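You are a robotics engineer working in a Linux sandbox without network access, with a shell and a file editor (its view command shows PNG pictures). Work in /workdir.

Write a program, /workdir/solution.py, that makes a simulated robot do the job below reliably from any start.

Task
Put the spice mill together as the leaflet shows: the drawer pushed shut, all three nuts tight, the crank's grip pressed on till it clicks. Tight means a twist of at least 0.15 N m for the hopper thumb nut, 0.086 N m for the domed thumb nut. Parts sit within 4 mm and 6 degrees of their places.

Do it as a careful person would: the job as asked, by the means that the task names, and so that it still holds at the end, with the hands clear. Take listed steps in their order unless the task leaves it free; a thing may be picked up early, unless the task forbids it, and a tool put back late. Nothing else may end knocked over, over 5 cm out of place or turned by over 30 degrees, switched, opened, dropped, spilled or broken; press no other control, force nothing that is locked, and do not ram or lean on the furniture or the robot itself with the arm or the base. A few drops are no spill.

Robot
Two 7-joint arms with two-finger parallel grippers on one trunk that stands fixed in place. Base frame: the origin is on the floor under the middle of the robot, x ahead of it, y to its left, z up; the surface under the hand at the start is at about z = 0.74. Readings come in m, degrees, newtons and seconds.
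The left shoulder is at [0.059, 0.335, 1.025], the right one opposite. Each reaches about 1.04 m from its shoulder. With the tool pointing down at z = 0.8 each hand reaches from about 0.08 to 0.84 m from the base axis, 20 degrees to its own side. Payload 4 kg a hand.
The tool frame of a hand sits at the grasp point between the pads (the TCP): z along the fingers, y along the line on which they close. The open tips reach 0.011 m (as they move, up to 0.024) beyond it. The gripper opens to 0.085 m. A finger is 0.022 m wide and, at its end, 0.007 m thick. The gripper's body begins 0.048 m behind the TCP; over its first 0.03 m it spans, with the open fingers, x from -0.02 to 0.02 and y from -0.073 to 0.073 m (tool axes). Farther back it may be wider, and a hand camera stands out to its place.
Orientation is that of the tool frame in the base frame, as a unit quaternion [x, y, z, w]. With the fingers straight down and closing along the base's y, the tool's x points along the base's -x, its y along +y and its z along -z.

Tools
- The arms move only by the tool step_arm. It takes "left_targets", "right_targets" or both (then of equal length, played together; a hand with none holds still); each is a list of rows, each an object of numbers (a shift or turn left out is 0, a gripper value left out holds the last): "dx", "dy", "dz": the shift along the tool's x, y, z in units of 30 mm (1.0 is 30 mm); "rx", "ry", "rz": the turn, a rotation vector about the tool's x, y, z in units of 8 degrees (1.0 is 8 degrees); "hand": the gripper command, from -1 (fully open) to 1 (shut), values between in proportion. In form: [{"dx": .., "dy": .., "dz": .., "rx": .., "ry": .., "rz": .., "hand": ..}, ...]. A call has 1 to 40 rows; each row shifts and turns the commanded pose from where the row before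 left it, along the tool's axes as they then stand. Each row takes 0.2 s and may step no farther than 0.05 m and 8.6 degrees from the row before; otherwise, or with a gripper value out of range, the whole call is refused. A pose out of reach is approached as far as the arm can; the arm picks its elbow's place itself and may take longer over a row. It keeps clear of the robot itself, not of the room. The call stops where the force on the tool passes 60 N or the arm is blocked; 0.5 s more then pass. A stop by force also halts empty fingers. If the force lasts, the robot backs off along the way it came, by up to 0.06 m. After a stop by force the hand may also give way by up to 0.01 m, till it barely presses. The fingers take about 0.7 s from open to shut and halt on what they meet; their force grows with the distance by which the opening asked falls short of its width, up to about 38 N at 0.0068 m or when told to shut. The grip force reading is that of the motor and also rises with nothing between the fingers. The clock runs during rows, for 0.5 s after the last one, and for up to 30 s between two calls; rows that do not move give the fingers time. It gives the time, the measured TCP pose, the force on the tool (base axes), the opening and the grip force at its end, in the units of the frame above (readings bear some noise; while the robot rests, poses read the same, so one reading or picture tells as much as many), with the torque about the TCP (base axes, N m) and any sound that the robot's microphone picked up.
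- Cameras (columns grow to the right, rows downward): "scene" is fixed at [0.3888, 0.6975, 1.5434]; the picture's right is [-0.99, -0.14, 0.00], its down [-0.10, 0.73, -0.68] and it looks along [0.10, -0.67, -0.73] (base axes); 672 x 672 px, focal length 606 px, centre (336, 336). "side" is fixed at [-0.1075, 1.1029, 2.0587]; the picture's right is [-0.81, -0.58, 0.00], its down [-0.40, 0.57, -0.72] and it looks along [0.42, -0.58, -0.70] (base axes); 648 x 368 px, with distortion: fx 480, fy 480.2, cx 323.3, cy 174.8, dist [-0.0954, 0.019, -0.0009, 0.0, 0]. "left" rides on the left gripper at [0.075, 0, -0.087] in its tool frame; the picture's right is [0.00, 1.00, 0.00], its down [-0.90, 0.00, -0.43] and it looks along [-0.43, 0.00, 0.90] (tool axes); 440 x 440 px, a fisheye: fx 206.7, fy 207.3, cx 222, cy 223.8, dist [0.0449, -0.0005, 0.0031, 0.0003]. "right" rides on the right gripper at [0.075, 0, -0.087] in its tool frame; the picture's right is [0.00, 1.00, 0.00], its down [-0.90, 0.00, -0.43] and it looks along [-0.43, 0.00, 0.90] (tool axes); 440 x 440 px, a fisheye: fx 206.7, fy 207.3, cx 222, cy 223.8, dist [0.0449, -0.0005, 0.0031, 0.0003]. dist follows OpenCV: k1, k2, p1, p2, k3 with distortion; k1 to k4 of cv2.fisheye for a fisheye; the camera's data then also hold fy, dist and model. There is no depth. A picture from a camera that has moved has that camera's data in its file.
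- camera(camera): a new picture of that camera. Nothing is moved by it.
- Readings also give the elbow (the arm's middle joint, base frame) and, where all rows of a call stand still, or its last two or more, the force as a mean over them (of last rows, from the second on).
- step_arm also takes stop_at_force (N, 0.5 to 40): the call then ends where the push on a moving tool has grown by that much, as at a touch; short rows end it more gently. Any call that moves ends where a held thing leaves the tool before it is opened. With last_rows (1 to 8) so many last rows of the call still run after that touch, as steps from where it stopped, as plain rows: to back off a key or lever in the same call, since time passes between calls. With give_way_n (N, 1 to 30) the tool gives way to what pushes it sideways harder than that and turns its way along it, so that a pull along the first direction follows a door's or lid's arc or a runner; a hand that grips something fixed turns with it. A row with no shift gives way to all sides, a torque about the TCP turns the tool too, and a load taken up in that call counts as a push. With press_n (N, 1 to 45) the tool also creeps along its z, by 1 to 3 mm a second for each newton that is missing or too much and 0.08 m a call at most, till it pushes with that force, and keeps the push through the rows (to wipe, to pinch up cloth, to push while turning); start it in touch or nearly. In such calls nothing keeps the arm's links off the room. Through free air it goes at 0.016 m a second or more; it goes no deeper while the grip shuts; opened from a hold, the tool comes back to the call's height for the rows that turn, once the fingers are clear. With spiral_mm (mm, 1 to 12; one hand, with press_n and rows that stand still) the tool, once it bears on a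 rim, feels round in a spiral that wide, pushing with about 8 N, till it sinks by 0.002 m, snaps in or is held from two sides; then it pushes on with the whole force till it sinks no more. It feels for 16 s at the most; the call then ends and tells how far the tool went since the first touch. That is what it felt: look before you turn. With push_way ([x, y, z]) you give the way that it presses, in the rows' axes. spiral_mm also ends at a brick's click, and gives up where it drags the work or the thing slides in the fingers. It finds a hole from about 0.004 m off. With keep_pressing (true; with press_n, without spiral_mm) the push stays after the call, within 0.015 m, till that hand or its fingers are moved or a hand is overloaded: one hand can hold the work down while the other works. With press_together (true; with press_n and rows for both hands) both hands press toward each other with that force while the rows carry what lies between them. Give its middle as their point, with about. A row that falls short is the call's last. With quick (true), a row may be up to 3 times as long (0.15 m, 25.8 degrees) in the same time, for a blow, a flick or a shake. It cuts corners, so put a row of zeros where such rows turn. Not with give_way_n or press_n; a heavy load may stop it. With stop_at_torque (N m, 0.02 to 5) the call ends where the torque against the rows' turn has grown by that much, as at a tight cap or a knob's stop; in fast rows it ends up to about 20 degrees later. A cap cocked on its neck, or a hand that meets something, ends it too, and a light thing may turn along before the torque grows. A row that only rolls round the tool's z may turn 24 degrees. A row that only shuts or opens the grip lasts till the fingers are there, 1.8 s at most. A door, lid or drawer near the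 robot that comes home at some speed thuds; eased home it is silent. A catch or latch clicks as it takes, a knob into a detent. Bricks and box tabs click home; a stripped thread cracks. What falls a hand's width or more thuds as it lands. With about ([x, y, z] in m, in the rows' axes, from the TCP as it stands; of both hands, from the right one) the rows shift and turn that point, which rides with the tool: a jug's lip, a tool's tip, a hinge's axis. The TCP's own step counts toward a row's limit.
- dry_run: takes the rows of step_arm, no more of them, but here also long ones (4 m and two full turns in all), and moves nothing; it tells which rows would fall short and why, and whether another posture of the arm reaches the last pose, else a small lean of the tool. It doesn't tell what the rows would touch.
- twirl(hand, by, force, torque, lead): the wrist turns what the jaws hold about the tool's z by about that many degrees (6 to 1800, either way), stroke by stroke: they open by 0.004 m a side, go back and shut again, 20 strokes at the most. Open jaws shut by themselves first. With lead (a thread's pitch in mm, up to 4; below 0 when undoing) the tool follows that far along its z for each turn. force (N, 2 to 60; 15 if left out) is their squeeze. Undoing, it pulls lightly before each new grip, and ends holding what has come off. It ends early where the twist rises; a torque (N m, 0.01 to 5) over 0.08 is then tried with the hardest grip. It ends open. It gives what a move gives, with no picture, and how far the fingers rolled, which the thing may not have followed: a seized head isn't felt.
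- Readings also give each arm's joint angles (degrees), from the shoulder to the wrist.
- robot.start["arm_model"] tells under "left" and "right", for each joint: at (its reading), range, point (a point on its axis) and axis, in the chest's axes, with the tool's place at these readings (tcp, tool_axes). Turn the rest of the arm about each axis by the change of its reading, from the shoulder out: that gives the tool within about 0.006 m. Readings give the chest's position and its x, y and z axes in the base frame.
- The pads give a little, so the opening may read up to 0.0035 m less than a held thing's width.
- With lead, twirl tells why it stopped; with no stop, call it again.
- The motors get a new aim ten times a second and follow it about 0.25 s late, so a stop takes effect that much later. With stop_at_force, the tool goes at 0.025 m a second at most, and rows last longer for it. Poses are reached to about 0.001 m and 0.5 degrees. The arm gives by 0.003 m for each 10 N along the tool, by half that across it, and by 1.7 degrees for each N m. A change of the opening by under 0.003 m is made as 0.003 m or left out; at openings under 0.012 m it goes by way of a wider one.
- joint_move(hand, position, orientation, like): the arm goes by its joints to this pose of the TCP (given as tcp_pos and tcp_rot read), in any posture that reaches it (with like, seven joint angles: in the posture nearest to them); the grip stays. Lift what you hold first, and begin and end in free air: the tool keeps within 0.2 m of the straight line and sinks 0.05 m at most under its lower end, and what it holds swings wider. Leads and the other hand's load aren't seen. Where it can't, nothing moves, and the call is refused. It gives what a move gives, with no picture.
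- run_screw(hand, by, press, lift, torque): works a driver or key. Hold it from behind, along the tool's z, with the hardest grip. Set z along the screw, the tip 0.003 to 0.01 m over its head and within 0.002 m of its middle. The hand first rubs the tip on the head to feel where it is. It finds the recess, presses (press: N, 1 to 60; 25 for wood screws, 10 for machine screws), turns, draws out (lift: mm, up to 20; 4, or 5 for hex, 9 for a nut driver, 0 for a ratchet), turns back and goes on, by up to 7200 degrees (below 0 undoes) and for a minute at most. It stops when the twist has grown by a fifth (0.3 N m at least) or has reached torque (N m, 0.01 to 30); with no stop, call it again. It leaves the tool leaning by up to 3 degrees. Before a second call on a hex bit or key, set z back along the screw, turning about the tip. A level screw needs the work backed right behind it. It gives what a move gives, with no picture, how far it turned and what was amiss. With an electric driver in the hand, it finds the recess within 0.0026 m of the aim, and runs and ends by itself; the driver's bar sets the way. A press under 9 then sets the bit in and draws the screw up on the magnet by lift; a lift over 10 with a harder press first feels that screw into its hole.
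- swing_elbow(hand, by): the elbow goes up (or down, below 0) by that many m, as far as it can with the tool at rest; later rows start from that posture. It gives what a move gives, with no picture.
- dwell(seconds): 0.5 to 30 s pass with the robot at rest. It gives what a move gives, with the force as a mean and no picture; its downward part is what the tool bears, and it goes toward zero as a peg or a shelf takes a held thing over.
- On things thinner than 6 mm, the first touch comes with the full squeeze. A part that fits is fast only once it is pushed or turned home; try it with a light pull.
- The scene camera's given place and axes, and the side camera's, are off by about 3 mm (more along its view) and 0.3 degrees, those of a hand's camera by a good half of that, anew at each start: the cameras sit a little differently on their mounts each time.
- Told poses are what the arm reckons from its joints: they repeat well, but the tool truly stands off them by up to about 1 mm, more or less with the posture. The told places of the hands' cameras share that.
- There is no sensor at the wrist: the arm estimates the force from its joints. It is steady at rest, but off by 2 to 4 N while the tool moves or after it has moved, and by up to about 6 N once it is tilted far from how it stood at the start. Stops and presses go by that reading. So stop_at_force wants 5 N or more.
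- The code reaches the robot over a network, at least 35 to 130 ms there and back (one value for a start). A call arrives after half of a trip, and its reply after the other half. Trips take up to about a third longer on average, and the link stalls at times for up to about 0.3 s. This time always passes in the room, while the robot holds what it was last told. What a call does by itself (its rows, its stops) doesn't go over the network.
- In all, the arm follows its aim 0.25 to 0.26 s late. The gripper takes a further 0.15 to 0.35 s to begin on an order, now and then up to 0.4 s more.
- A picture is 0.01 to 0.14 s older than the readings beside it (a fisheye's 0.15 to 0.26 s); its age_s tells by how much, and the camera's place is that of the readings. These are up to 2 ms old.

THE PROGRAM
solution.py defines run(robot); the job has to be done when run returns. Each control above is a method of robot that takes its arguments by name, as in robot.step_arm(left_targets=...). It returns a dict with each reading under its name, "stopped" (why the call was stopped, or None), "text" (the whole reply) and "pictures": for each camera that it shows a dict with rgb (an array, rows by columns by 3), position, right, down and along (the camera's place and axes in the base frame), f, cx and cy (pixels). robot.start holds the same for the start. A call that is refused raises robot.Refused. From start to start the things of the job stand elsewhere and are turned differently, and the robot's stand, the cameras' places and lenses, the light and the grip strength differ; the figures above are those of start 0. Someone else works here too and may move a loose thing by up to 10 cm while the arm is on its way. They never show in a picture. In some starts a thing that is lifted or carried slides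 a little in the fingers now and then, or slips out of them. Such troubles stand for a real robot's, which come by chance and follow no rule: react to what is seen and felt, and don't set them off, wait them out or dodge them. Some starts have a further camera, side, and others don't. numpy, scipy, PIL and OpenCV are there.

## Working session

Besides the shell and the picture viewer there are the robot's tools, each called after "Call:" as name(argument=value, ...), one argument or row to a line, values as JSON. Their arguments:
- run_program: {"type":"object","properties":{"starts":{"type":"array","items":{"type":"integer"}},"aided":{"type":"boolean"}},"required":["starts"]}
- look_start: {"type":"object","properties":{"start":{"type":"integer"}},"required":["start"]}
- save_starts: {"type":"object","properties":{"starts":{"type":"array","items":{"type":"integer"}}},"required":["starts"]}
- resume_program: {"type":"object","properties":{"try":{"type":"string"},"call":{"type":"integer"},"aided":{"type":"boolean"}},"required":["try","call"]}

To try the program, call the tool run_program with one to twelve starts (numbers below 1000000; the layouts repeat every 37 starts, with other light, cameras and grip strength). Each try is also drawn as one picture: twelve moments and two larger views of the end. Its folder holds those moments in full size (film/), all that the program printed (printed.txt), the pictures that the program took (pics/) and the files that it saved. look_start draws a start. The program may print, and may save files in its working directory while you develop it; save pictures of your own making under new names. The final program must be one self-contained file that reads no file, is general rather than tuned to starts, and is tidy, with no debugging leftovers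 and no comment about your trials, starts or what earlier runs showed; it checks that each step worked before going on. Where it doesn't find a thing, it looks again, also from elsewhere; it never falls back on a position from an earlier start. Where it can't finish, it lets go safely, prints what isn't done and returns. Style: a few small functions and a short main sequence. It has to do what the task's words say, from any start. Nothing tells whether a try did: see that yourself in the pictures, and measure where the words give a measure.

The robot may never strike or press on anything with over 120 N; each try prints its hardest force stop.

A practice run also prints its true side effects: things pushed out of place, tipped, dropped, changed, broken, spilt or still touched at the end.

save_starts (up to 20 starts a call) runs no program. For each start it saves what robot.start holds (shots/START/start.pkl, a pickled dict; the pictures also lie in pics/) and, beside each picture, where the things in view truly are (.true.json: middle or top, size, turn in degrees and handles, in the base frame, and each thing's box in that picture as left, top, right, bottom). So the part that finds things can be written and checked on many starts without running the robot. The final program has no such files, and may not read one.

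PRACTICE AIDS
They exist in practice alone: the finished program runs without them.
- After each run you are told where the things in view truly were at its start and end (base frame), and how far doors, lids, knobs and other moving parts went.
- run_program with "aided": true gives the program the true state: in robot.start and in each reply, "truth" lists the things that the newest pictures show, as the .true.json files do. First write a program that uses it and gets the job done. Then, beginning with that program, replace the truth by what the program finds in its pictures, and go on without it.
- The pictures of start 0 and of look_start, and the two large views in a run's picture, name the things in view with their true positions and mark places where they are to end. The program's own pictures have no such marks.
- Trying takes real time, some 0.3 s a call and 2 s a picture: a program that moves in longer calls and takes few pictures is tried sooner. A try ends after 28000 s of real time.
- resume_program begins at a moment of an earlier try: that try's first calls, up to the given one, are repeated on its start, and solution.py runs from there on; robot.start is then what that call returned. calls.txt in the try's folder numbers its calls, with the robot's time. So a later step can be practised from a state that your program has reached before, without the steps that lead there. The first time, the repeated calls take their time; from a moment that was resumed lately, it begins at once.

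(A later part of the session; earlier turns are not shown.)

```bash
cd /workdir; cat src/e_bench.py src/f_search.py
```

```text
# ---------------------------------------------------------------- what stands where

@functools.lru_cache(16)
def cloud(placed):
    points = [np.zeros((1, 3))] + [apply(np.reshape(pose, (4, 4)), shape.skin) for shape, pose in placed]
    return cKDTree(np.concatenate(points), leafsize=64, balanced_tree=False, compact_nodes=False)


@contextlib.contextmanager
def supposing(poses):
    """Gives things other poses for a while, to try a plan out."""
    before = {thing: thing.pose for thing in poses}
    for thing, pose in poses.items():
        thing.pose = pose
    try:
        yield
    finally:
        for thing, pose in before.items():
            thing.pose = pose


class Bench:
    """The two arms, and what is known of the things on the table."""

    def __init__(self, robot):
        self.sounds = ""  # what the microphone has picked up
        self.arms = [Arm(robot, name, self) for name in ("left", "right")]
        self.things = make_things()
        self.board, self.leaflet, self.case, *self.parts = self.things.values()
        self.asides = itertools.cycle((0, 25, -25))  # how far the spots of each look round are shifted
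        self.site = None  # the pose for the case while room has to be kept for it and for the drawer

    def standing(self, *without):
        return [thing for thing in self.things.values() if thing.pose is not None and thing not in without]

    def is_taken(self, points, thing):
        """Which of the points lie at the core of another thing."""
        cores = np.array([apply(other.pose, other.core) for other in self.standing(thing)])
        return np.linalg.norm(points[..., None, :] - cores, axis=-1).min(-1) < 13

    def riders(self, thing):
        return [part for part in self.parts if thing is self.case and part.seat is not None]

    def put(self, thing, pose):
        """Notes the pose of a thing, and of all that is mounted on it."""
        thing.pose = pose
        for part in self.riders(thing):
            part.pose = None if pose is None else pose @ part.seat

    def ground(self, points, rim=0):
        if self.board.pose is None:
            return np.full(np.shape(points)[:-1], BOARD_TOP)
        x, y, _ = np.moveaxis(apply(inv(self.board.pose), points), -1, 0)
        on_rail = (np.abs(x + 80) < 20 + rim) & (np.abs(np.abs(y + 156.5) - 31.5) < 4 + rim)
        return np.where((np.abs(x) < 165 + rim) & (np.abs(y) < 300 + rim), BOARD_TOP + 8 * on_rail, TABLE_TOP)

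    def resting(self, thing, pose):
        """The pose lowered or raised till the thing touches the board or the table."""
        points = apply(pose, thing.shape.edges[:, 0])
        return shift(z=np.max(self.ground(points, -1.5) - points[:, 2])) @ pose

    def settled(self, thing, pose):
        """How a thing comes to stand when it is let go at this pose."""
        return self.resting(thing, upright(pose)) if thing.topples and tilt_of(pose) < 80 else pose

    def obstacles(self, *without):
        return cloud(tuple((thing.shape, tuple(thing.pose.ravel())) for thing in self.standing(*without)))

    def skyline(self, *without):
        """The height over which the way is free even where a loose part has been moved unseen."""
        tops = [apply(shift(z=BOARD_TOP) if part.pose is None else part.pose, part.shape.skin)[:, 2].max()
                for part in self.parts if part.seat is None and part not in without]
        return max(tops, default=BOARD_TOP) + 5

    def headroom(self, tool, opening):
        corners = apply(tool, box_corners(hand_boxes(opening)).reshape(-1, 3))
        return np.min(corners[:, 2] - self.ground(corners, 1))

    def room(self, thing, pose):
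        """How near the thing would come to anything else at this pose, up to 40 mm."""
        skin = apply(pose, thinned(thing.shape.skin, 700))
        return min(40, self.obstacles(thing, *self.riders(thing)).query(skin, distance_upper_bound=40)[0].min())

    def clearance(self, tool, opening, held=None, in_hand=None):
        """How near the hand and its load come to anything, up to 40 mm."""
        gap = min(hand_gap(tool, opening, self.obstacles(held, *self.riders(held)).data), self.headroom(tool, opening))
        if held:
            pose = tool @ in_hand
            return min(gap, self.room(held, pose), pose[2, 3] - self.resting(held, pose)[2, 3])
        return gap

    def hiders(self, thing, pose):
        """The shapes and poses of what may hide the thing if it has this pose."""
        riders = self.riders(thing)
        return [(part.shape, pose @ part.seat) for part in riders] + [
            (other.shape, other.pose) for other in self.standing(thing, self.board, self.leaflet, *riders)
            if np.linalg.norm(other.pose[:3, 3] - pose[:3, 3]) < 220]


# ---------------------------------------------------------------- finding things in pictures

PLAIN = 0.6  # a match with this much credit leaves no doubt


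def enough(thing):
    """The credit that a match needs; steel stands out less than wood and brass."""
    return 0.38 if thing.tint is GREY else 0.46


def find_sheet(thing, guesses, views, span, step):
    """Finds the board or the leaflet within span of one of the guesses."""
    offsets, scored = grid(*[np.arange(-span, span + 1, step)] * 2), []
    for pose in guesses:
        scores = scan(thing.shape, pose, views, offsets)
        scored.append((scores.max(), shift(*offsets[scores.argmax()]) @ pose))
    scored.sort(key=first, reverse=True)
    poses = [fit(thing.shape, pose, views, [8, 8, 0.01, 0.01, 0.01, 2]) for _, pose in scored[:10]]
    score, pose = max(((support(thing.shape, pose, views)[0], pose) for pose in poses), key=first)
    if score < 0.2:
        raise Trouble(f"the {thing.name} was not found")
    thing.pose = pose


def find_board(bench, views):
    middles = grid(np.arange(420, 750, 90), np.arange(-100, 300, 90)) + TABLE_TOP * Z
    find_sheet(bench.board, [shift(*p) @ turn(Z, yaw) for p in middles for yaw in range(-12, 13, 2)], views, 42, 7)


def find_leaflet(bench, views):
    guesses = [bench.board.pose @ shift(*p) @ turn(Z, yaw) @ turn(Y, 36)
               for p in grid((215, 275), range(-210, 160, 60)) for yaw in range(-14, 15, 2)]
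    find_sheet(bench.leaflet, guesses, views, 30, 5)


def colour_cast(bench, views):
    """The tint in which the views show the grey board."""
    points = apply(bench.board.pose, grid(range(-150, 151, 20), range(-280, 281, 20)) + 12 * Z)
    return np.median(np.concatenate([view.tints(points) for view in views]), 0)


def likeness(thing, tint):
    return np.exp(-np.sum(((tint - thing.tint) / (0.17, 0.25 + thing.tint[1] / 5)) ** 4, -1))


def likely_spots(bench, thing, views):
    """Where the views agree on the thing's colour or, for a grey thing, on a knot of edges; the best first."""
    xs, ys = np.arange(-260, 300, 4), np.arange(-500, 470, 4)
    points = apply(bench.board.pose, grid(xs, ys))
    points[:, 2] = np.minimum(bench.ground(points), BOARD_TOP) + thing.core[2]
    hiders = [(other.shape, other.pose) for other in bench.standing(thing) if other.radius > 30]
    total, count = 0, 0
    for view in views:
        index = view.index(view.project(points))
        sign = likeness(thing, view.tint) * (5 * view.knots if thing.radius < 30 else 1)
        weight = view.sees(points, hiders) * unit(view.eye - points)[:, 2] ** 2
        total, count = total + weight * np.log(sign[index] + 0.05), count + weight
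    signs = np.exp((total - 0.6) / (count + 0.2)) * (apply(inv(bench.leaflet.pose), points - thing.core)[:, 0] < 5)
    signs *= np.abs(points[:, 1]) < 500
    for other in bench.standing(thing):
        signs *= np.linalg.norm(points - apply(other.pose, other.core), axis=1) > 1.2 * other.radius
    signs *= bench.obstacles(thing, bench.board, bench.leaflet).query(points, distance_upper_bound=20)[0] > 8
    signs = cv2.GaussianBlur(signs.reshape(len(xs), -1), (0, 0), thing.radius ** 1.3 / 20)
    peaks = np.flatnonzero((signs == ndimage.maximum_filter(signs, thing.radius // 2)) & (signs > 0.06))
    return points[peaks[np.argsort(-signs.flat[peaks])]][:7 if thing.tint is GREY else 4]


def ways_to_lie(bench, thing, spot, propped):
    """The poses that the thing may have with its core at spot, also over the board's edge or propped on a part."""
    local = apply(inv(bench.board.pose), spot)[:2]
    axis = np.argmax(np.abs(local) - (165, 300))
    hinge = np.cross(Z, bench.board.pose[:3, axis]) * np.sign(local[axis])
    at_edge = abs(abs(local[axis]) - (165, 300)[axis]) < thing.radius + 12
    tips = [turn(hinge, share * min(30, 800 / thing.radius)) for share in (0, 0.5, 1)[:3 if at_edge else 1]]
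    for angle, count in ((9, 7), (18, 10), (27, 13)) if propped else ():
        tips += [turn(side[:3, 0], angle) for side in all_round(np.eye(4), 360 / count)]
    step = np.clip(350 / np.abs(thing.shape.high).max(), 6, 20)
    falls = [(tips[0], *fall) for fall in thing.falls if thing.fallen]
    for tip, tilt, spin in [*itertools.product(tips, thing.tilts, [0]), *falls]:
        for yaw in np.arange(0, 360 if tilt % 180 else thing.period or 1, step):
            yield shift(*spot) @ tip @ turn(Z, yaw) @ lying(tilt, spin) @ shift(*-thing.core)


def nearest_views(bench, thing, spot, views, count=4):
    points = spot + grid(*[(-thing.radius, 0, thing.radius)] * 2)
    hiders = bench.hiders(thing, shift(*spot))
    worth = [view.sees(points, hiders).mean() / np.linalg.norm(view.eye - spot) for view in views]
    return [views[k] for k in np.argsort(worth)[::-1][:count] if worth[k] > 0.3 * max(worth)]


def credit(bench, thing, pose, views):
    """How well edges and colour bear out that the thing has this pose. Glare can wash out the colour of the case."""
    hiders, body = bench.hiders(thing, pose), apply(pose, 0.85 * thing.shape.skin[::7] + 0.15 * thing.shape.middle)
    tints = np.concatenate([view.tints(body, hiders) for view in views])
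    colour = likeness(thing, np.median(tints, 0)) if len(tints) else 0
    return support(thing.shape, pose, views, hiders)[0] * max(colour, 0.9 * (thing is bench.case))


def match(bench, thing, spot, views, tries=5, propped=False):
    """The pose of the thing near spot that the views bear out best, with its credit."""
    views, scored = nearest_views(bench, thing, spot, views), []
    if not views:
        return 0, None
    narrow = grid(*[np.linspace(-1, 1, 13 if thing.radius > 30 else 9) * (5 + thing.radius / 3)] * 2)
    for pose in ways_to_lie(bench, thing, spot, propped):
        offsets = narrow if thing.period or tilt_of(pose) > 1 else grid(*[np.arange(-24, 25, 2)] * 2)
        points = apply(pose, thinned(thing.shape.edges[:, 0], 80))
        offsets[:, 2] = np.max(bench.ground(points + offsets[:, None], -1.5) - points[:, 2], 1)
        scores = scan(thing.shape, pose, views[:3], offsets) * ~bench.is_taken(spot + offsets, thing)
        scored.append((scores.max(), shift(*offsets[scores.argmax()]) @ pose))
    scored.sort(key=first, reverse=True)
    starts = [bench.resting(thing, pose) for _, pose in scored[:tries]]
    score, pose = best_fit(bench, thing, starts + [starts[0] @ turn(X, 1.5)], views, (3, 3, 2, 2, 1.5, 1.5))
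    return score * plausibility(bench, thing, pose, views), pose


def plausibility(bench, thing, pose, views):
    """A match counts for nothing on top of another thing, and for less where every view shows only a piece of it."""
    if bench.is_taken(apply(pose, thing.core), thing):
        return 0
    hiders = bench.hiders(thing, pose)
    shown = max(len(view.edges(thing.shape, pose, hiders)) / (len(view.outline(thing.shape, pose)) + 1)
                for view in views)
    return 1 if thing is bench.case else min(1, shown / 0.75)


def best_fit(bench, thing, starts, views, reaches):
    """The best of the fits from these starts, with its credit. What stands level on its foot or head stays level."""
    fits = []
    for pose in starts:
        level = is_level(pose)
        slack = [4, 4, 0.01, 0.01, 0.01, 4 if thing.period else 0.01] if level else [4, 4, 0.7, 2, 2, 5]
        pose = fit(thing.shape, pose, views, slack, bench.hiders(thing, pose), reaches)
        if not level and tilt_of(pose) < (2 if thing.period else 6):
            fits.append(best_fit(bench, thing, [bench.resting(thing, upright(pose))], views, reaches))
        else:
            afloat = abs(bench.resting(thing, pose)[2, 3] - pose[2, 3]) > 1.5
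            fits.append((credit(bench, thing, pose, views) + (0.04 if level else -0.04 * afloat), pose))
    return max(fits, key=first)


def confirm(bench, thing, views, needed=None):
    """Refines the pose of a thing that should be about where it was; tells whether it is there."""
    offsets = grid(*[np.arange(-24, 25, 2)] * 2)
    shifted = shift(*offsets[scan(thing.shape, thing.pose, views, offsets).argmax()]) @ thing.pose
    starts = [thing.pose, shifted] + [bench.resting(thing, thing.pose)] * (not is_level(thing.pose))
    score, pose = best_fit(bench, thing, starts, views, (5, 4, 3, 2, 2, 1.5))
    if score > (needed or enough(thing)):
        bench.put(thing, pose)
    return thing.pose is pose


def knob_sign(bench, drawer, pose, views):
    """How much brass the views show where the drawer's knob would be."""
    points = apply(pose, list(itertools.product(range(-6, 7, 3), (-63, -66), (23, 27, 30))))
    tints = np.concatenate([view.tints(points, [(DRAWER_BODY, pose), *bench.hiders(drawer, pose)]) for view in views])
    return (np.clip((tints[:, 1] - 0.45) / 0.4, 0, 1).sum() + 3) / (len(tints) + 10)


def adopt(bench, thing, score, pose, views):
    """Notes a match if it is good enough, after settling which way round the thing stands."""
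    if score <= enough(thing):
        pose = None
    elif thing is bench.case:
        views = nearest_views(bench, thing, pose[:3, 3], views)
        _, pose = best_fit(bench, thing, [pose, pose @ turn(Z, 90)], views, (3, 2, 1.5))
    elif thing.name == "drawer":
        pose = max(pose, pose @ turn(Z, 180), key=lambda pose: knob_sign(bench, thing, pose, views))
    bench.put(thing, pose)


def search(bench, thing, spots, views):
    """Looks for a thing at the spots; gives the poses that call for a closer look, if it is not plainly at any."""
    found = sorted([match(bench, thing, spot, views) for spot in spots], key=first, reverse=True)
    score, pose = found[0] if found else (0, None)
    adopt(bench, thing, score, pose, views)
    plain = score > PLAIN and (thing.radius > 12 or (tilt_of(pose) < 1 and bench.ground(pose[:3, 3], -25) > TABLE_TOP))
    if thing is bench.case or (plain and not thing.fallen):
        return []
    return [pose for other, pose in found[:3] if other > max(0.25 if thing.radius < 30 else 0, score - 0.12)]
```

```bash
cd /workdir; cat src/g_plan.py
```

```text
# ---------------------------------------------------------------- planning

SPARE_OPENING = 14


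def effort(arm, thing, pose, hold, without=()):
    """How awkward it is for the arm to take or leave the thing at this pose; inf where it cannot."""
    bench, tool, opening = arm.bench, pose @ hold.pose, hold.width + SPARE_OPENING
    if not (arm.spans(tool) and arm.spans(shift(z=50) @ tool)
            and min(bench.headroom(tool, hold.width), bench.headroom(tool, opening)) > 0.7):
        return np.inf
    points = bench.obstacles(thing, bench.board, *bench.riders(thing), *without).data
    gap = min(hand_gap(shift(z=height) @ tool, opening, points) for height in (0, 25, 50))
    joints = arm.solve(tool) if gap > 2.5 else None
    if joints is None or arm.solve(shift(z=50) @ tool) is None:
        return np.inf
    strain = (joints[6] / 100) ** 2 + (joints[4] / 80) ** 2 + max(0, 30 - joints[3]) / 15
    return strain + 12 / min(gap, 15) + unease(tool, hold)


def unease(tool, hold):
    """Leaning hands and short lines of touch make a hold less sure."""
    return ((180 - tilt_of(tool)) / 30) ** 2 + 10 * tool[2, 1] ** 2 + 30 / hold.length


def easiest(arm, thing, poses, hold, without=()):
    return min(((effort(arm, thing, pose, hold, without), pose) for pose in poses), key=first)


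def grasps(bench, thing, holds):
    """The cost, arm, hold and pose (one that looks the same) of each way to take the thing; the surest come first."""
    options = [(unease(tool, hold), hold, pose) for pose, hold in itertools.product(thing.alike(thing.pose), holds)
               if (tool := pose @ hold.pose)[2, 2] < -0.53 and abs(tool[2, 1]) < 0.45]
    for (_, hold, pose), arm in itertools.product(sorted(options, key=first), bench.arms):
        cost = effort(arm, thing, pose, hold)
        if cost < np.inf:
            yield cost, arm, hold, pose


def plan_mounting(bench, thing, goals):
    """The arm, hold, pose and goal for taking an upright thing straight to one of the goals; or None."""
    plans, holds = [(np.inf,)], thing.holds if thing is bench.case else thing.holds[:2 if thing.period == 360 else 1]
    for arm, hold in itertools.product(bench.arms, holds):
        taking, pose = easiest(arm, thing, thing.alike(thing.pose), hold)
        if taking < np.inf:
            leaving, goal = easiest(arm, thing, goals, hold, [bench.case, *bench.riders(bench.case)])
            plans.append((taking + 2 * leaving, arm, hold, pose, goal))
    return min(plans, key=first)[1:] or None


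def in_the_way(site, points, margin=0):
    """Which points lie where the case stands, and which where the drawer is brought up to it."""
    x, y, _ = np.transpose(apply(inv(site), points))
    return np.maximum(abs(x), abs(y)) < 72 + margin, (abs(x) < 60 + margin) & (y < -60) & (y > -215 - margin)


def obstructs(bench, thing, points, beside, before):
    """Which of a thing's points lie within these margins of the room that is kept for the case and for the drawer."""
    if bench.site is None or thing is bench.case:
        return np.zeros(len(points), bool)
    under, in_lane = in_the_way(bench.site, points, beside)[0], in_the_way(bench.site, points, before)[1]
    return under if thing.name == "drawer" else under | in_lane


def free_spots(bench, thing):
    """Places on the board to set a thing down; first those that are roomy, near and in reach of both arms."""
    spots = apply(bench.board.pose, grid(range(-140, 141, 14), range(-275, 276, 14)) + 12 * Z)
    propped = thing.period and not is_level(thing.pose)  # then another part may lie hidden under it
    free = bench.obstacles(bench.board, None if propped else thing).query(spots + 10 * Z)[0] - thing.radius
    edge = cloud(((bench.board.shape, tuple(bench.board.pose.ravel())),)).query(spots)[0] - thing.radius
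    stretch = np.max([arm.stretch(spots + (WRIST + 60) * Z) for arm in bench.arms], 0)
    cost = (np.maximum(0, stretch - 660) / 25 + np.maximum(0, 60 - free) / 10 + np.maximum(0, 30 - edge) / 10
            + np.linalg.norm(spots - thing.pose[:3, 3], axis=1) / 300)
    usable = (free > 15) & (edge > 10) & ~obstructs(bench, thing, spots, thing.elbowroom + 4, thing.radius + 10)
    return spots[usable][np.argsort(cost[usable])]


@functools.cache
def holds_to_leave(thing, tilt=0, spin=0):
    """The holds in which the thing can be set down at this tilt and spin, each with its unease there."""
    rest = lying(tilt, spin)
    floor = apply(rest, thing.shape.edges[:, 0])[:, 2].min()
    return {hold: unease(tool, hold) for hold in thing.holds if (tool := rest @ hold.pose)[2, 2] < -0.53
            and apply(tool, box_corners(hand_boxes(hold.width)))[..., 2].min() > floor + 0.7}


def is_progress(bench, thing, pose):
    """Whether the thing can go on from this pose: to its seat if it is upright, else to stand upright."""
    site = bench.case.pose if bench.site is None else bench.site
    if bench.room(thing, pose) <= 10 or obstructs(bench, thing, apply(pose, thing.shape.skin), 4, 4).any():
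        return False
    with supposing({thing: pose, bench.case: site}):
        if tilt_of(pose) < 1:
            return plan_mounting(bench, thing, [site @ seat for seat in thinned(thing.seats, 8)]) is not None
        holds = [hold for rest in thing.topples or [(0, 0)] for hold in holds_to_leave(thing, *rest)
                 if (pose @ hold.pose)[2, 2] < -0.55]
        return any(effort(arm, thing, pose, hold) < np.inf for hold in thinned(holds, 7) for arm in bench.arms)


def resting_place(arm, thing, hold, rest, spots, onward=True):
    """A pose, tilted as rest is, in which the arm can leave the thing on the first spot that suits; or None."""
    bench = arm.bench
    for spot in spots:
        poses = [bench.resting(thing, around @ rest @ shift(*-thing.core)) for around in all_round(shift(*spot), 20)]
        options = [(effort(arm, thing, pose, hold), pose) for pose in poses
                   if arm.spans(pose @ hold.pose) and bench.room(thing, pose) > 10]
        for cost, pose in sorted(options, key=first):
            if cost < np.inf and (not onward or is_progress(bench, thing, bench.settled(thing, pose))):
                return pose
    return None


def plan_move(bench, thing):
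    """The arm, hold, pose and goal for taking a thing to a free spot, upright or else part of the way up; or None."""
    spots = free_spots(bench, thing)
    for rest in [*zip(thing.tilts[:2]), *(thing.topples + thing.falls if tilt_of(thing.pose) > 45 else ())]:
        holds, best = holds_to_leave(thing, *rest), {}
        ways = itertools.islice(grasps(bench, thing, holds), 120)
        for _, arm, hold, pose in sorted(ways, key=lambda way: way[0] + holds[way[2]]):
            best.setdefault((arm, hold), pose)
        for some, count in ((spots[:12:4], 12), (spots[12::len(spots) // 25 + 1], 6)):
            for (arm, hold), pose in list(best.items())[:count]:
                goal = resting_place(arm, thing, hold, lying(*rest), some)
                if goal is not None:
                    return arm, hold, pose, goal
    return None


def plan_push(bench, out):
    """An arm that can push the drawer home from so far out, and the pose of its shut hand at the end; or None twice."""
    case, points = bench.case.pose, bench.obstacles(bench.things["drawer"]).data
    arms = sorted(bench.arms, key=lambda arm: arm.aim is arm.home)
    for slant, lean, side, arm in itertools.product((0, 18, -18, 32, -32), (20, 8, 35), (1, -1), arms):
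        home = (case @ shift(0, -76, 31.5) @ turn(Y, slant) @ shift(z=-2.5) @ turn(X, lean) @ turn(Z, 90 * side) @ DOWN
                @ shift(11 * side, 0, -18))
        way = [shift(*case[:3, :3] @ (0, -y, z)) @ home for y, z in ((0, 0), (out + 12, 0), (out + 12, 50))]
        if all(arm.solve(tool) is not None and hand_gap(tool, 0, points) > 3 for tool in way):
            return arm, home
    return None, None


def plan_steadying(bench, crank):
    """The cost, arm and pose for keeping the crank's end between the fingers while the other hand is on the nut."""
    points, plans = bench.obstacles(*bench.riders(bench.case)).data, [(np.inf, None, None)]
    for arm, lean in itertools.product(bench.arms, (60, 48, 72)):
        tool = crank @ shift(CRANK_PIN) @ turn(Y, lean) @ turn(Z, 180) @ DOWN @ shift(z=8 - tip_reach(22))
        joints = [arm.solve(tool @ shift(z=-back)) for back in (0, 35)]
        if (all(angles is not None for angles in joints) and hand_gap(tool @ shift(z=-35), 40, points) > 15
                and arm.partner.spans(shift(*crank[:3, 3] + 90 * Z) @ DOWN)):
            strain = abs(joints[0][4]) / 100 + abs(joints[0][6]) / 200
            plans.append((strain - arm.side * crank[1, 0] + abs(lean - 60) / 8, arm, tool))
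    return min(plans, key=first)


def plan_crank(bench):
    """The cost and seat of a crank that can be steadied; best toward a corner, where a press will not tip the mill."""
    return min(((plan_steadying(bench, bench.case.pose @ seat)[0] + abs(wrap(heading(seat[:3, 0]) - 45, 90)) / 20, seat)
                for seat in all_round(shift(z=DECK + CRANK_SEAT))), key=first)


def reachable_sites(bench):
    """The poses on the board at which the hands reach the mill, each with the cost of reaching and of getting there."""
    now = bench.case.pose
    marks = np.array([[0, 0, 190], [STUD, STUD, 130], [-STUD, -STUD, 130], [0, -185, 100]]) + WRIST * Z
    spots = grid(range(-90, 91, 15), range(-210, 211, 15)) + 12 * Z
    for site in [now] + [site for spot in spots for site in all_round(bench.board.pose @ shift(*spot))]:
        stretch = np.array([arm.stretch(apply(site, marks)) for arm in bench.arms])
        reached, local = (stretch > 330) & (stretch < 715), apply(inv(bench.board.pose), site[:3, 3])
        if reached[:, 0].all() and reached.any(0).all() and np.all(np.abs(local[:2]) < (115, 250)):
            cost = (~reached).sum(0) @ [0, 0.2, 0.2, 0.3] + max(0, stretch[:, 0].max() - 660) / 100
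            if site is not now:
                cost += 1.5 + np.linalg.norm(site[:3, 3] - now[:3, 3]) / 200 + abs(rotvec(site @ inv(now))[2]) / 300
            yield cost, site


def possible_sites(bench):
    """The cost of each pose for the case, the pose, the parts that have to make way, and those that crowd it."""
    skins = {thing: apply(thing.pose, thing.shape.skin[::5]) for thing in bench.standing(bench.case)}
    skins[bench.board] = skins[bench.board][skins[bench.board][:, 2] > BOARD_TOP + 1]
    cores = {part: (apply(part.pose, part.core), part.elbowroom) for part in bench.parts if part in skins}
    for cost, site in reachable_sites(bench):
        near, blockers = [part for part in cores if in_the_way(site, *cores[part])[0]], []
        for thing, skin in skins.items():
            under, before = in_the_way(site, skin, 44 if thing is bench.leaflet else 4)
            crowds = (under.any() or thing in near) and (site is not bench.case.pose or thing is bench.leaflet)
            if crowds or (before.any() and thing.name != "drawer"):
                blockers.append(thing)
        if bench.board not in blockers and bench.leaflet not in blockers:
            yield cost + sum(1 + thing.radius / 40 for thing in blockers), site, blockers, near


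def is_workable(bench, site):
    """Whether the case can be brought to the site, and the drawer and the crank be handled there."""
    case, drawer = bench.case, bench.things["drawer"]
    if site is not case.pose and not plan_mounting(bench, case, [site]):
        return False
    with supposing({case: site}):
        return plan_crank(bench)[0] < np.inf and any(effort(arm, drawer, site @ drawer.seats[0], hold, [case]) < np.inf
                                                     for arm in bench.arms for hold in drawer.holds[:2])


def plan_site(bench):
    """Where the case is to stand so that the hands reach it and the drawer can go in; and the parts in the way."""
    can_take = functools.cache(lambda thing: any(grasps(bench, thing, thing.holds)))
    for _, site, blockers, near in sorted(possible_sites(bench), key=first):
        if all(map(can_take, blockers + near)):
            with supposing(dict.fromkeys(blockers)):
                if is_workable(bench, site):
                    return site, blockers
    raise Trouble("there is no room for the case")
```

```bash
cd /workdir; cat src/h_skills.py
```

```text
# ---------------------------------------------------------------- looking round

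def take_turn(arm, opening):
    if not arm.partner.busy:
        arm.partner.park()
    arm.set_fingers(opening)


def tour(arm, spots):
    """The views from above the spots."""
    take_turn(arm, FULL_OPENING)
    views, lowest = [], arm.bench.obstacles(arm.bench.leaflet).data[:, 2].max() + 50
    for x, y, z in spots:
        goal = shift(x, y, max(z, lowest)) @ turn(Z, 90 * arm.side) @ DOWN @ shift(-75)
        goal[1, 3] = np.clip(goal[1, 3], -430, 430)
        nearer = (shift(-back) @ goal for back in range(0, 400, 15))
        arm.go(next((pose for pose in nearer if arm.solve(pose) is not None), goal))
        views.append(arm.look())
    return views


def tour_board(arm, aside=0):
    spots = [(x + aside, (y + aside) * arm.side - 10, 165) for x, y in ((-85, 275), (125, 275), (125, 90), (-85, 90))]
    return tour(arm, apply(arm.bench.board.pose, spots))


def find_furniture(bench, aside):
    """Finds the board and the leaflet, tunes the cameras, and gives the close views of the board."""
    views = {arm: [] for arm in bench.arms}
    for arm in bench.arms:
        arm.set_fingers(FULL_OPENING)
        views[arm].append(arm.look())
    for arm in bench.arms:
        arm.settle(arm.home, arm.solve(arm.home))
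    for arm in bench.arms:
        views[arm] += tour(arm, [(540 + aside, 80 + 110 * arm.side, 1050)])
    find_board(bench, sum(views.values(), []))
    for arm in bench.arms:
        views[arm] += tour_board(arm, aside)
        arm.calibrate(views[arm])
        cast = colour_cast(bench, views[arm])
        arm.cast += cast
        for view in views[arm]:
            view.tint -= cast
    bench.board.pose = fit(bench.board.shape, bench.board.pose, sum(views.values(), []), [8, 8, 0.01, 0.01, 0.01, 2])
    find_leaflet(bench, sum(views.values(), []))
    return [view for some in views.values() for view in some[1:]]


def peek(bench, points, eyes):
    """A view of the points, past the fingers, from one of the eyes, the earlier ones preferred; or None."""
    options = []
    for (rank, eye), lean, yaw in itertools.product(enumerate(eyes), (0, 20, 40), range(0, 360, 30)):
        rays = unit(points - eye)
        facing = turn(unit(np.cross(rays.mean(0), Z)), lean) @ turn(Z, yaw) @ DOWN
        tool = shift(*eye) @ facing @ shift(*-CAMERA_MOUNT[:3, 3])
        askew = np.degrees(np.arccos(rays @ (tool @ CAMERA_MOUNT)[:3, 2])).max()
        sight_lines = np.concatenate([eye + far * rays for far in range(50, 141, 6)])
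        if askew < 48 and hand_gap(tool, FULL_OPENING, sight_lines) > 3:
            options += [(rank + (askew + lean) / 25 + 0.5 * (arm.aim is arm.home), arm, tool)
                        for arm in bench.arms if arm.spans(tool)]
    free = ((arm, tool) for _, arm, tool in sorted(options, key=first)
            if bench.clearance(tool, FULL_OPENING) > 22 and arm.solve(tool) is not None)
    for arm, tool in itertools.islice(free, 4):
        with contextlib.suppress(arm.robot.Refused):
            take_turn(arm, FULL_OPENING)
            arm.go(tool)
            return arm.look()
    return None


def peek_round(bench, thing, spot):
    """Close views of a spot from up to three sides, from high enough to clear the thing however it lies."""
    points = spot + grid(*[(-20, 0, 20)] * 2)
    views = [peek(bench, points, [spot + apply(turn(Z, side + aside), (far, 0, high + 1.5 * thing.radius))
                                  for far, high in ((70, 115), (110, 155)) for aside in (0, 30, -30)])
             for side in (90, 180, 270)]
    return [view for view in views if view]


def look_closer(bench, thing, poses, views):
    """Decides from close views at which of the poses, if any, the thing is."""
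    found = [(0, None)]
    for pose in poses:
        thing.pose, spot = pose, apply(pose, thing.core)
        if bench.is_taken(spot, thing):
            continue
        views = views + peek_round(bench, thing, spot)
        found.append(match(bench, thing, spot, views, 12, propped=thing.period > 0))
        if found[-1][0] > PLAIN:
            break
    adopt(bench, thing, *max(found, key=first), views)


def look_round(bench):
    """Close views of the whole board, from other spots than the last time."""
    aside = next(bench.asides)
    if bench.leaflet.pose is None:
        return find_furniture(bench, aside)
    views = [view for arm in bench.arms for view in tour_board(arm, aside)]
    find_sheet(bench.board, [bench.board.pose], views, 42, 7)
    return views


def survey(bench):
    """Looks the table over: is all where it was, and where is what is missing?"""
    case, views = bench.case, look_round(bench)
    before = {thing: thing.pose for thing in (case, *bench.parts) if thing.seat is None}
    for thing, pose in before.items():
        needed = enough(case) if thing is case else PLAIN
        if pose is not None and not confirm(bench, thing, nearest_views(bench, thing, pose[:3, 3], views), needed):
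            bench.put(thing, None)
    doubts = {}
    for thing, pose in before.items():
        if thing.pose is None:
            spots = [*likely_spots(bench, thing, views), *([] if pose is None else [apply(pose, thing.core)])]
            doubts[thing] = search(bench, thing, spots, views)
        if case.pose is None:
            bench.put(case, before[case])
            raise Trouble("the case was not found")
        if thing is case and pose is not None:  # from above, its sides look much alike
            bench.put(case, max(all_round(case.pose, 90), key=lambda turned: turned[:3, 0] @ pose[:3, 0]))
    for thing, poses in doubts.items():
        if poses:
            look_closer(bench, thing, poses, views)


# ---------------------------------------------------------------- taking and leaving things

DITHER = [(0.42 * np.sqrt(k) * np.cos(2.4 * k), 0.42 * np.sqrt(k) * np.sin(2.4 * k)) for k in range(30)]


def sight(arm, thing, views=()):
    """Looks at a thing from where the hand is, to learn just where it stands."""
    views = [*views, arm.look()]
    if arm.held:
        refit(arm, views[-1])
    if not confirm(arm.bench, thing, views):
        thing.seat = thing.seat if thing.turned else None
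        raise Trouble(f"the {thing.name} is not where it was")
    return views


def refit(arm, view, lifted=True):
    """Corrects how the load sits in the hand; once lifted it can only sink, and swing between the pads."""
    thing, before = arm.held, view.tool @ arm.in_hand
    pads = shift(*apply(view.tool, (tip_reach(arm.opening) - 6) * Z)) @ turn(Z, heading(view.tool[:3, 1]) - 90)
    lever = apply(inv(pads) @ before, thing.shape.middle)[0]
    slack = [0.1, 0.01, 2, 0.01, 0.2 + abs(lever) / 10, 0.01] if lifted else [1, 0.2, 0.01, 0.01, 0.01, 0.01]
    slips = [(0, 0), *itertools.product((2, 5), {0, np.clip(round(lever / 20), -1, 1) * 5})][:None if lifted else 1]
    starts = [pads @ shift(z=-drop) @ turn(Y, swing) @ inv(pads) @ before for drop, swing in slips]
    poses = [fit(thing.shape, start, [view], slack, (), (3, 2, 2, 1.5), pads) for start in starts]
    best = max(poses, key=lambda pose: support(thing.shape, pose, [view])[0] + 0.05 * (pose is poses[0]))
    arm.in_hand = inv(view.tool) @ best
    arm.check_load()


def reseat(bench, part, views):
    """Learns from the views just how a mounted part sits in the case."""
    pose = fit(part.shape, part.pose, views, [2, 2, 0.01, 0.01, 0.01, 3 if part.period else 0.01],
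               bench.hiders(part, part.pose), (3, 2, 2, 1.5))
    part.pose, part.seat = pose, inv(bench.case.pose) @ pose


def come_down(arm, thing, hold):
    """Brings the open hand round a thing, by sight."""
    take_turn(arm, hold.width + SPARE_OPENING)
    arm.go(shift(z=50) @ thing.pose @ hold.pose)
    before, views = thing.pose, sight(arm, thing)
    if np.linalg.norm(thing.pose[:3, 3] - before[:3, 3]) > 6 and effort(arm, thing, thing.pose, hold) == np.inf:
        raise Trouble(f"the {thing.name} has moved")
    arm.line(shift(z=22) @ thing.pose @ hold.pose, 12)
    sight(arm, thing, views)
    tool = thing.pose @ hold.pose
    tool = shift(z=max(0, 0.7 - arm.bench.headroom(tool, hold.width))) @ tool
    if not arm.line(tool, 5, stop_at_force=7):
        raise Trouble(f"the fingers met something at the {thing.name}")
    arm.settle(tool)


def pick(arm, thing, hold, pose):
    arm.bench.put(thing, pose)
    come_down(arm, thing, hold)
    arm.set_fingers(0)
    if not max(2, hold.width - 5) < arm.opening < hold.width + 3:
        raise Trouble(f"the fingers did not close on the {thing.name}")
    arm.held, arm.hold, arm.in_hand = thing, hold, inv(arm.pose) @ thing.pose
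    arm.in_hand[1, 3] = inv(hold.pose)[1, 3]
    refit(arm, arm.look(), lifted=False)
    arm.rise(15, 5)
    refit(arm, arm.look())


def put_down(arm, goal):
    """Leaves the load at goal and looks how it has come to stand."""
    bench, thing = arm.bench, arm.held
    arm.go(shift(z=14) @ goal @ inv(arm.in_hand), 12)
    refit(arm, arm.look())
    arm.line(shift(z=5) @ goal @ inv(arm.in_hand), 5)
    arm.line(shift(z=-1) @ goal @ inv(arm.in_hand), 2, stop_at_force=5)
    arm.release()
    arm.withdraw()
    bench.put(thing, bench.settled(thing, goal))
    sight(arm, thing)


def with_neighbours(bench, thing):
    """The thing and then the loose parts close to it."""
    gaps = [(np.linalg.norm(apply(part.pose, part.shape.skin) - apply(thing.pose, thing.core), axis=1).min(), part)
            for part in bench.parts if part is not thing and part.pose is not None and part.seat is None]
    return [thing] + [part for gap, part in sorted(gaps, key=first) if gap < thing.radius + 60]


def set_aside(bench, wanted):
    """Takes a thing to a free spot; where the hand cannot get at it, it takes a neighbour away instead."""
    for thing in with_neighbours(bench, wanted):
        plan = plan_move(bench, thing)
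        if plan:
            arm, hold, pose, goal = plan
            pick(arm, thing, hold, pose)
            return put_down(arm, goal)
    raise Trouble(f"there is no way to take hold of the {wanted.name}")


def fetch(bench, thing):
    """Picks a part up for a seat, after standing it up within reach if need be; gives the arm and the seat."""
    if thing.pose is None:
        raise Trouble(f"the {thing.name} was not found")
    for _ in range(6):
        goals = [bench.case.pose @ seat for seat in thing.seats]
        plan = tilt_of(thing.pose) < 2.5 and plan_mounting(bench, thing, goals)
        if plan:
            arm, hold, pose, goal = plan
            pick(arm, thing, hold, pose)
            return arm, inv(bench.case.pose) @ goal
        set_aside(bench, thing)
    raise Trouble(f"the {thing.name} could not be made ready")


def sink(arm, seat, feel):
    """Lets the load down, with feel in a spiral wherever it is held up; gives how far over its seat it stays."""
    def height():
        return (inv(arm.bench.case.pose @ seat) @ arm.load)[2, 3]

    before = np.inf
    while 2.5 < height() < before - 1.5:
        arm.rise(-2 - height(), 2, stop_at_force=5)
        before = height()
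        if feel and before > 2.5:
            arm.follow([arm.aim] * 3, press_n=8, spiral_mm=3)
    return height()


def lower(arm, seat):
    """Brings the load to its seat by sight and feel; gives the seat."""
    bench, thing, crank = arm.bench, arm.held, arm.bench.things["crank"]
    on_crank, height = thing.name == "grip", thing.entry + 1

    def over(x, y, z):
        return bench.case.pose @ shift(x, y, z) @ seat @ inv(arm.in_hand)

    arm.go(over(0, 0, thing.entry + 30), 12)
    sight(arm, bench.case)
    arm.line(over(0, 0, thing.entry + 5), 10)
    for x, y in DITHER[:None if on_crank else 6]:
        views = sight(arm, bench.case)
        if on_crank:
            reseat(bench, crank, views)
            seat = shift(*apply(crank.seat, (CRANK_PIN, 0, 7)) - seat[:3, 3]) @ seat
        arm.settle(over(x, y, height + 2))
        height = sink(arm, seat, not on_crank)  # a spiral would only turn the crank under the grip
        if height < 2.5:
            return seat
        arm.rise(5)
    arm.rise(thing.entry + 10 - height, 5)
    raise Trouble(f"the {thing.name} did not go down on its seat")


def leave(arm, seat):
    """Lets go of a mounted part and looks that it stays on its seat."""
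    bench, thing = arm.bench, arm.held
    arm.release()
    thing.seat = seat
    arm.rise(50, 10)
    if best_fit(bench, thing, [bench.case.pose @ seat], sight(arm, bench.case), (3, 2, 1.5))[0] < 0.15:
        thing.seat = thing.pose = None
        raise Trouble(f"the {thing.name} is not on its seat")


def look_on_seat(bench, thing):
    """A part that is nowhere on the table may have dropped on its seat."""
    pose = bench.case.pose @ thing.seats[0]
    views = peek_round(bench, thing, apply(pose, thing.core))
    if views and confirm(bench, bench.case, views) and best_fit(bench, thing, [pose], views, (3, 2, 1.5))[0] > 0.46:
        thing.pose, thing.seat = pose, thing.seats[0]


def mount(bench, thing):
    if thing.pose is None:
        look_on_seat(bench, thing)
    if thing.seat is None:
        arm, seat = fetch(bench, thing)
        leave(arm, lower(arm, seat))


def let_go(bench):
    """Frees both hands: a load is set down, fingers are opened and drawn back."""
    for arm in sorted(bench.arms, key=lambda arm: tilt_of(arm.pose), reverse=True):
        if arm.held:
            arm.rise(30, 10)
            thing, hold = arm.held, dataclasses.replace(arm.hold, pose=inv(arm.in_hand))
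            spots = free_spots(bench, thing)[:60:4]
            goals = (resting_place(arm, thing, hold, lying(tilt), spots, onward)
                     for onward in (thing is not bench.case, False) for tilt in thing.tilts)
            put_down(arm, next((goal for goal in goals if goal is not None), bench.resting(thing, thing.pose)))
        elif arm.aim is not arm.home:
            arm.set_fingers(min(FULL_OPENING, arm.opening + 10))
            arm.withdraw()
```

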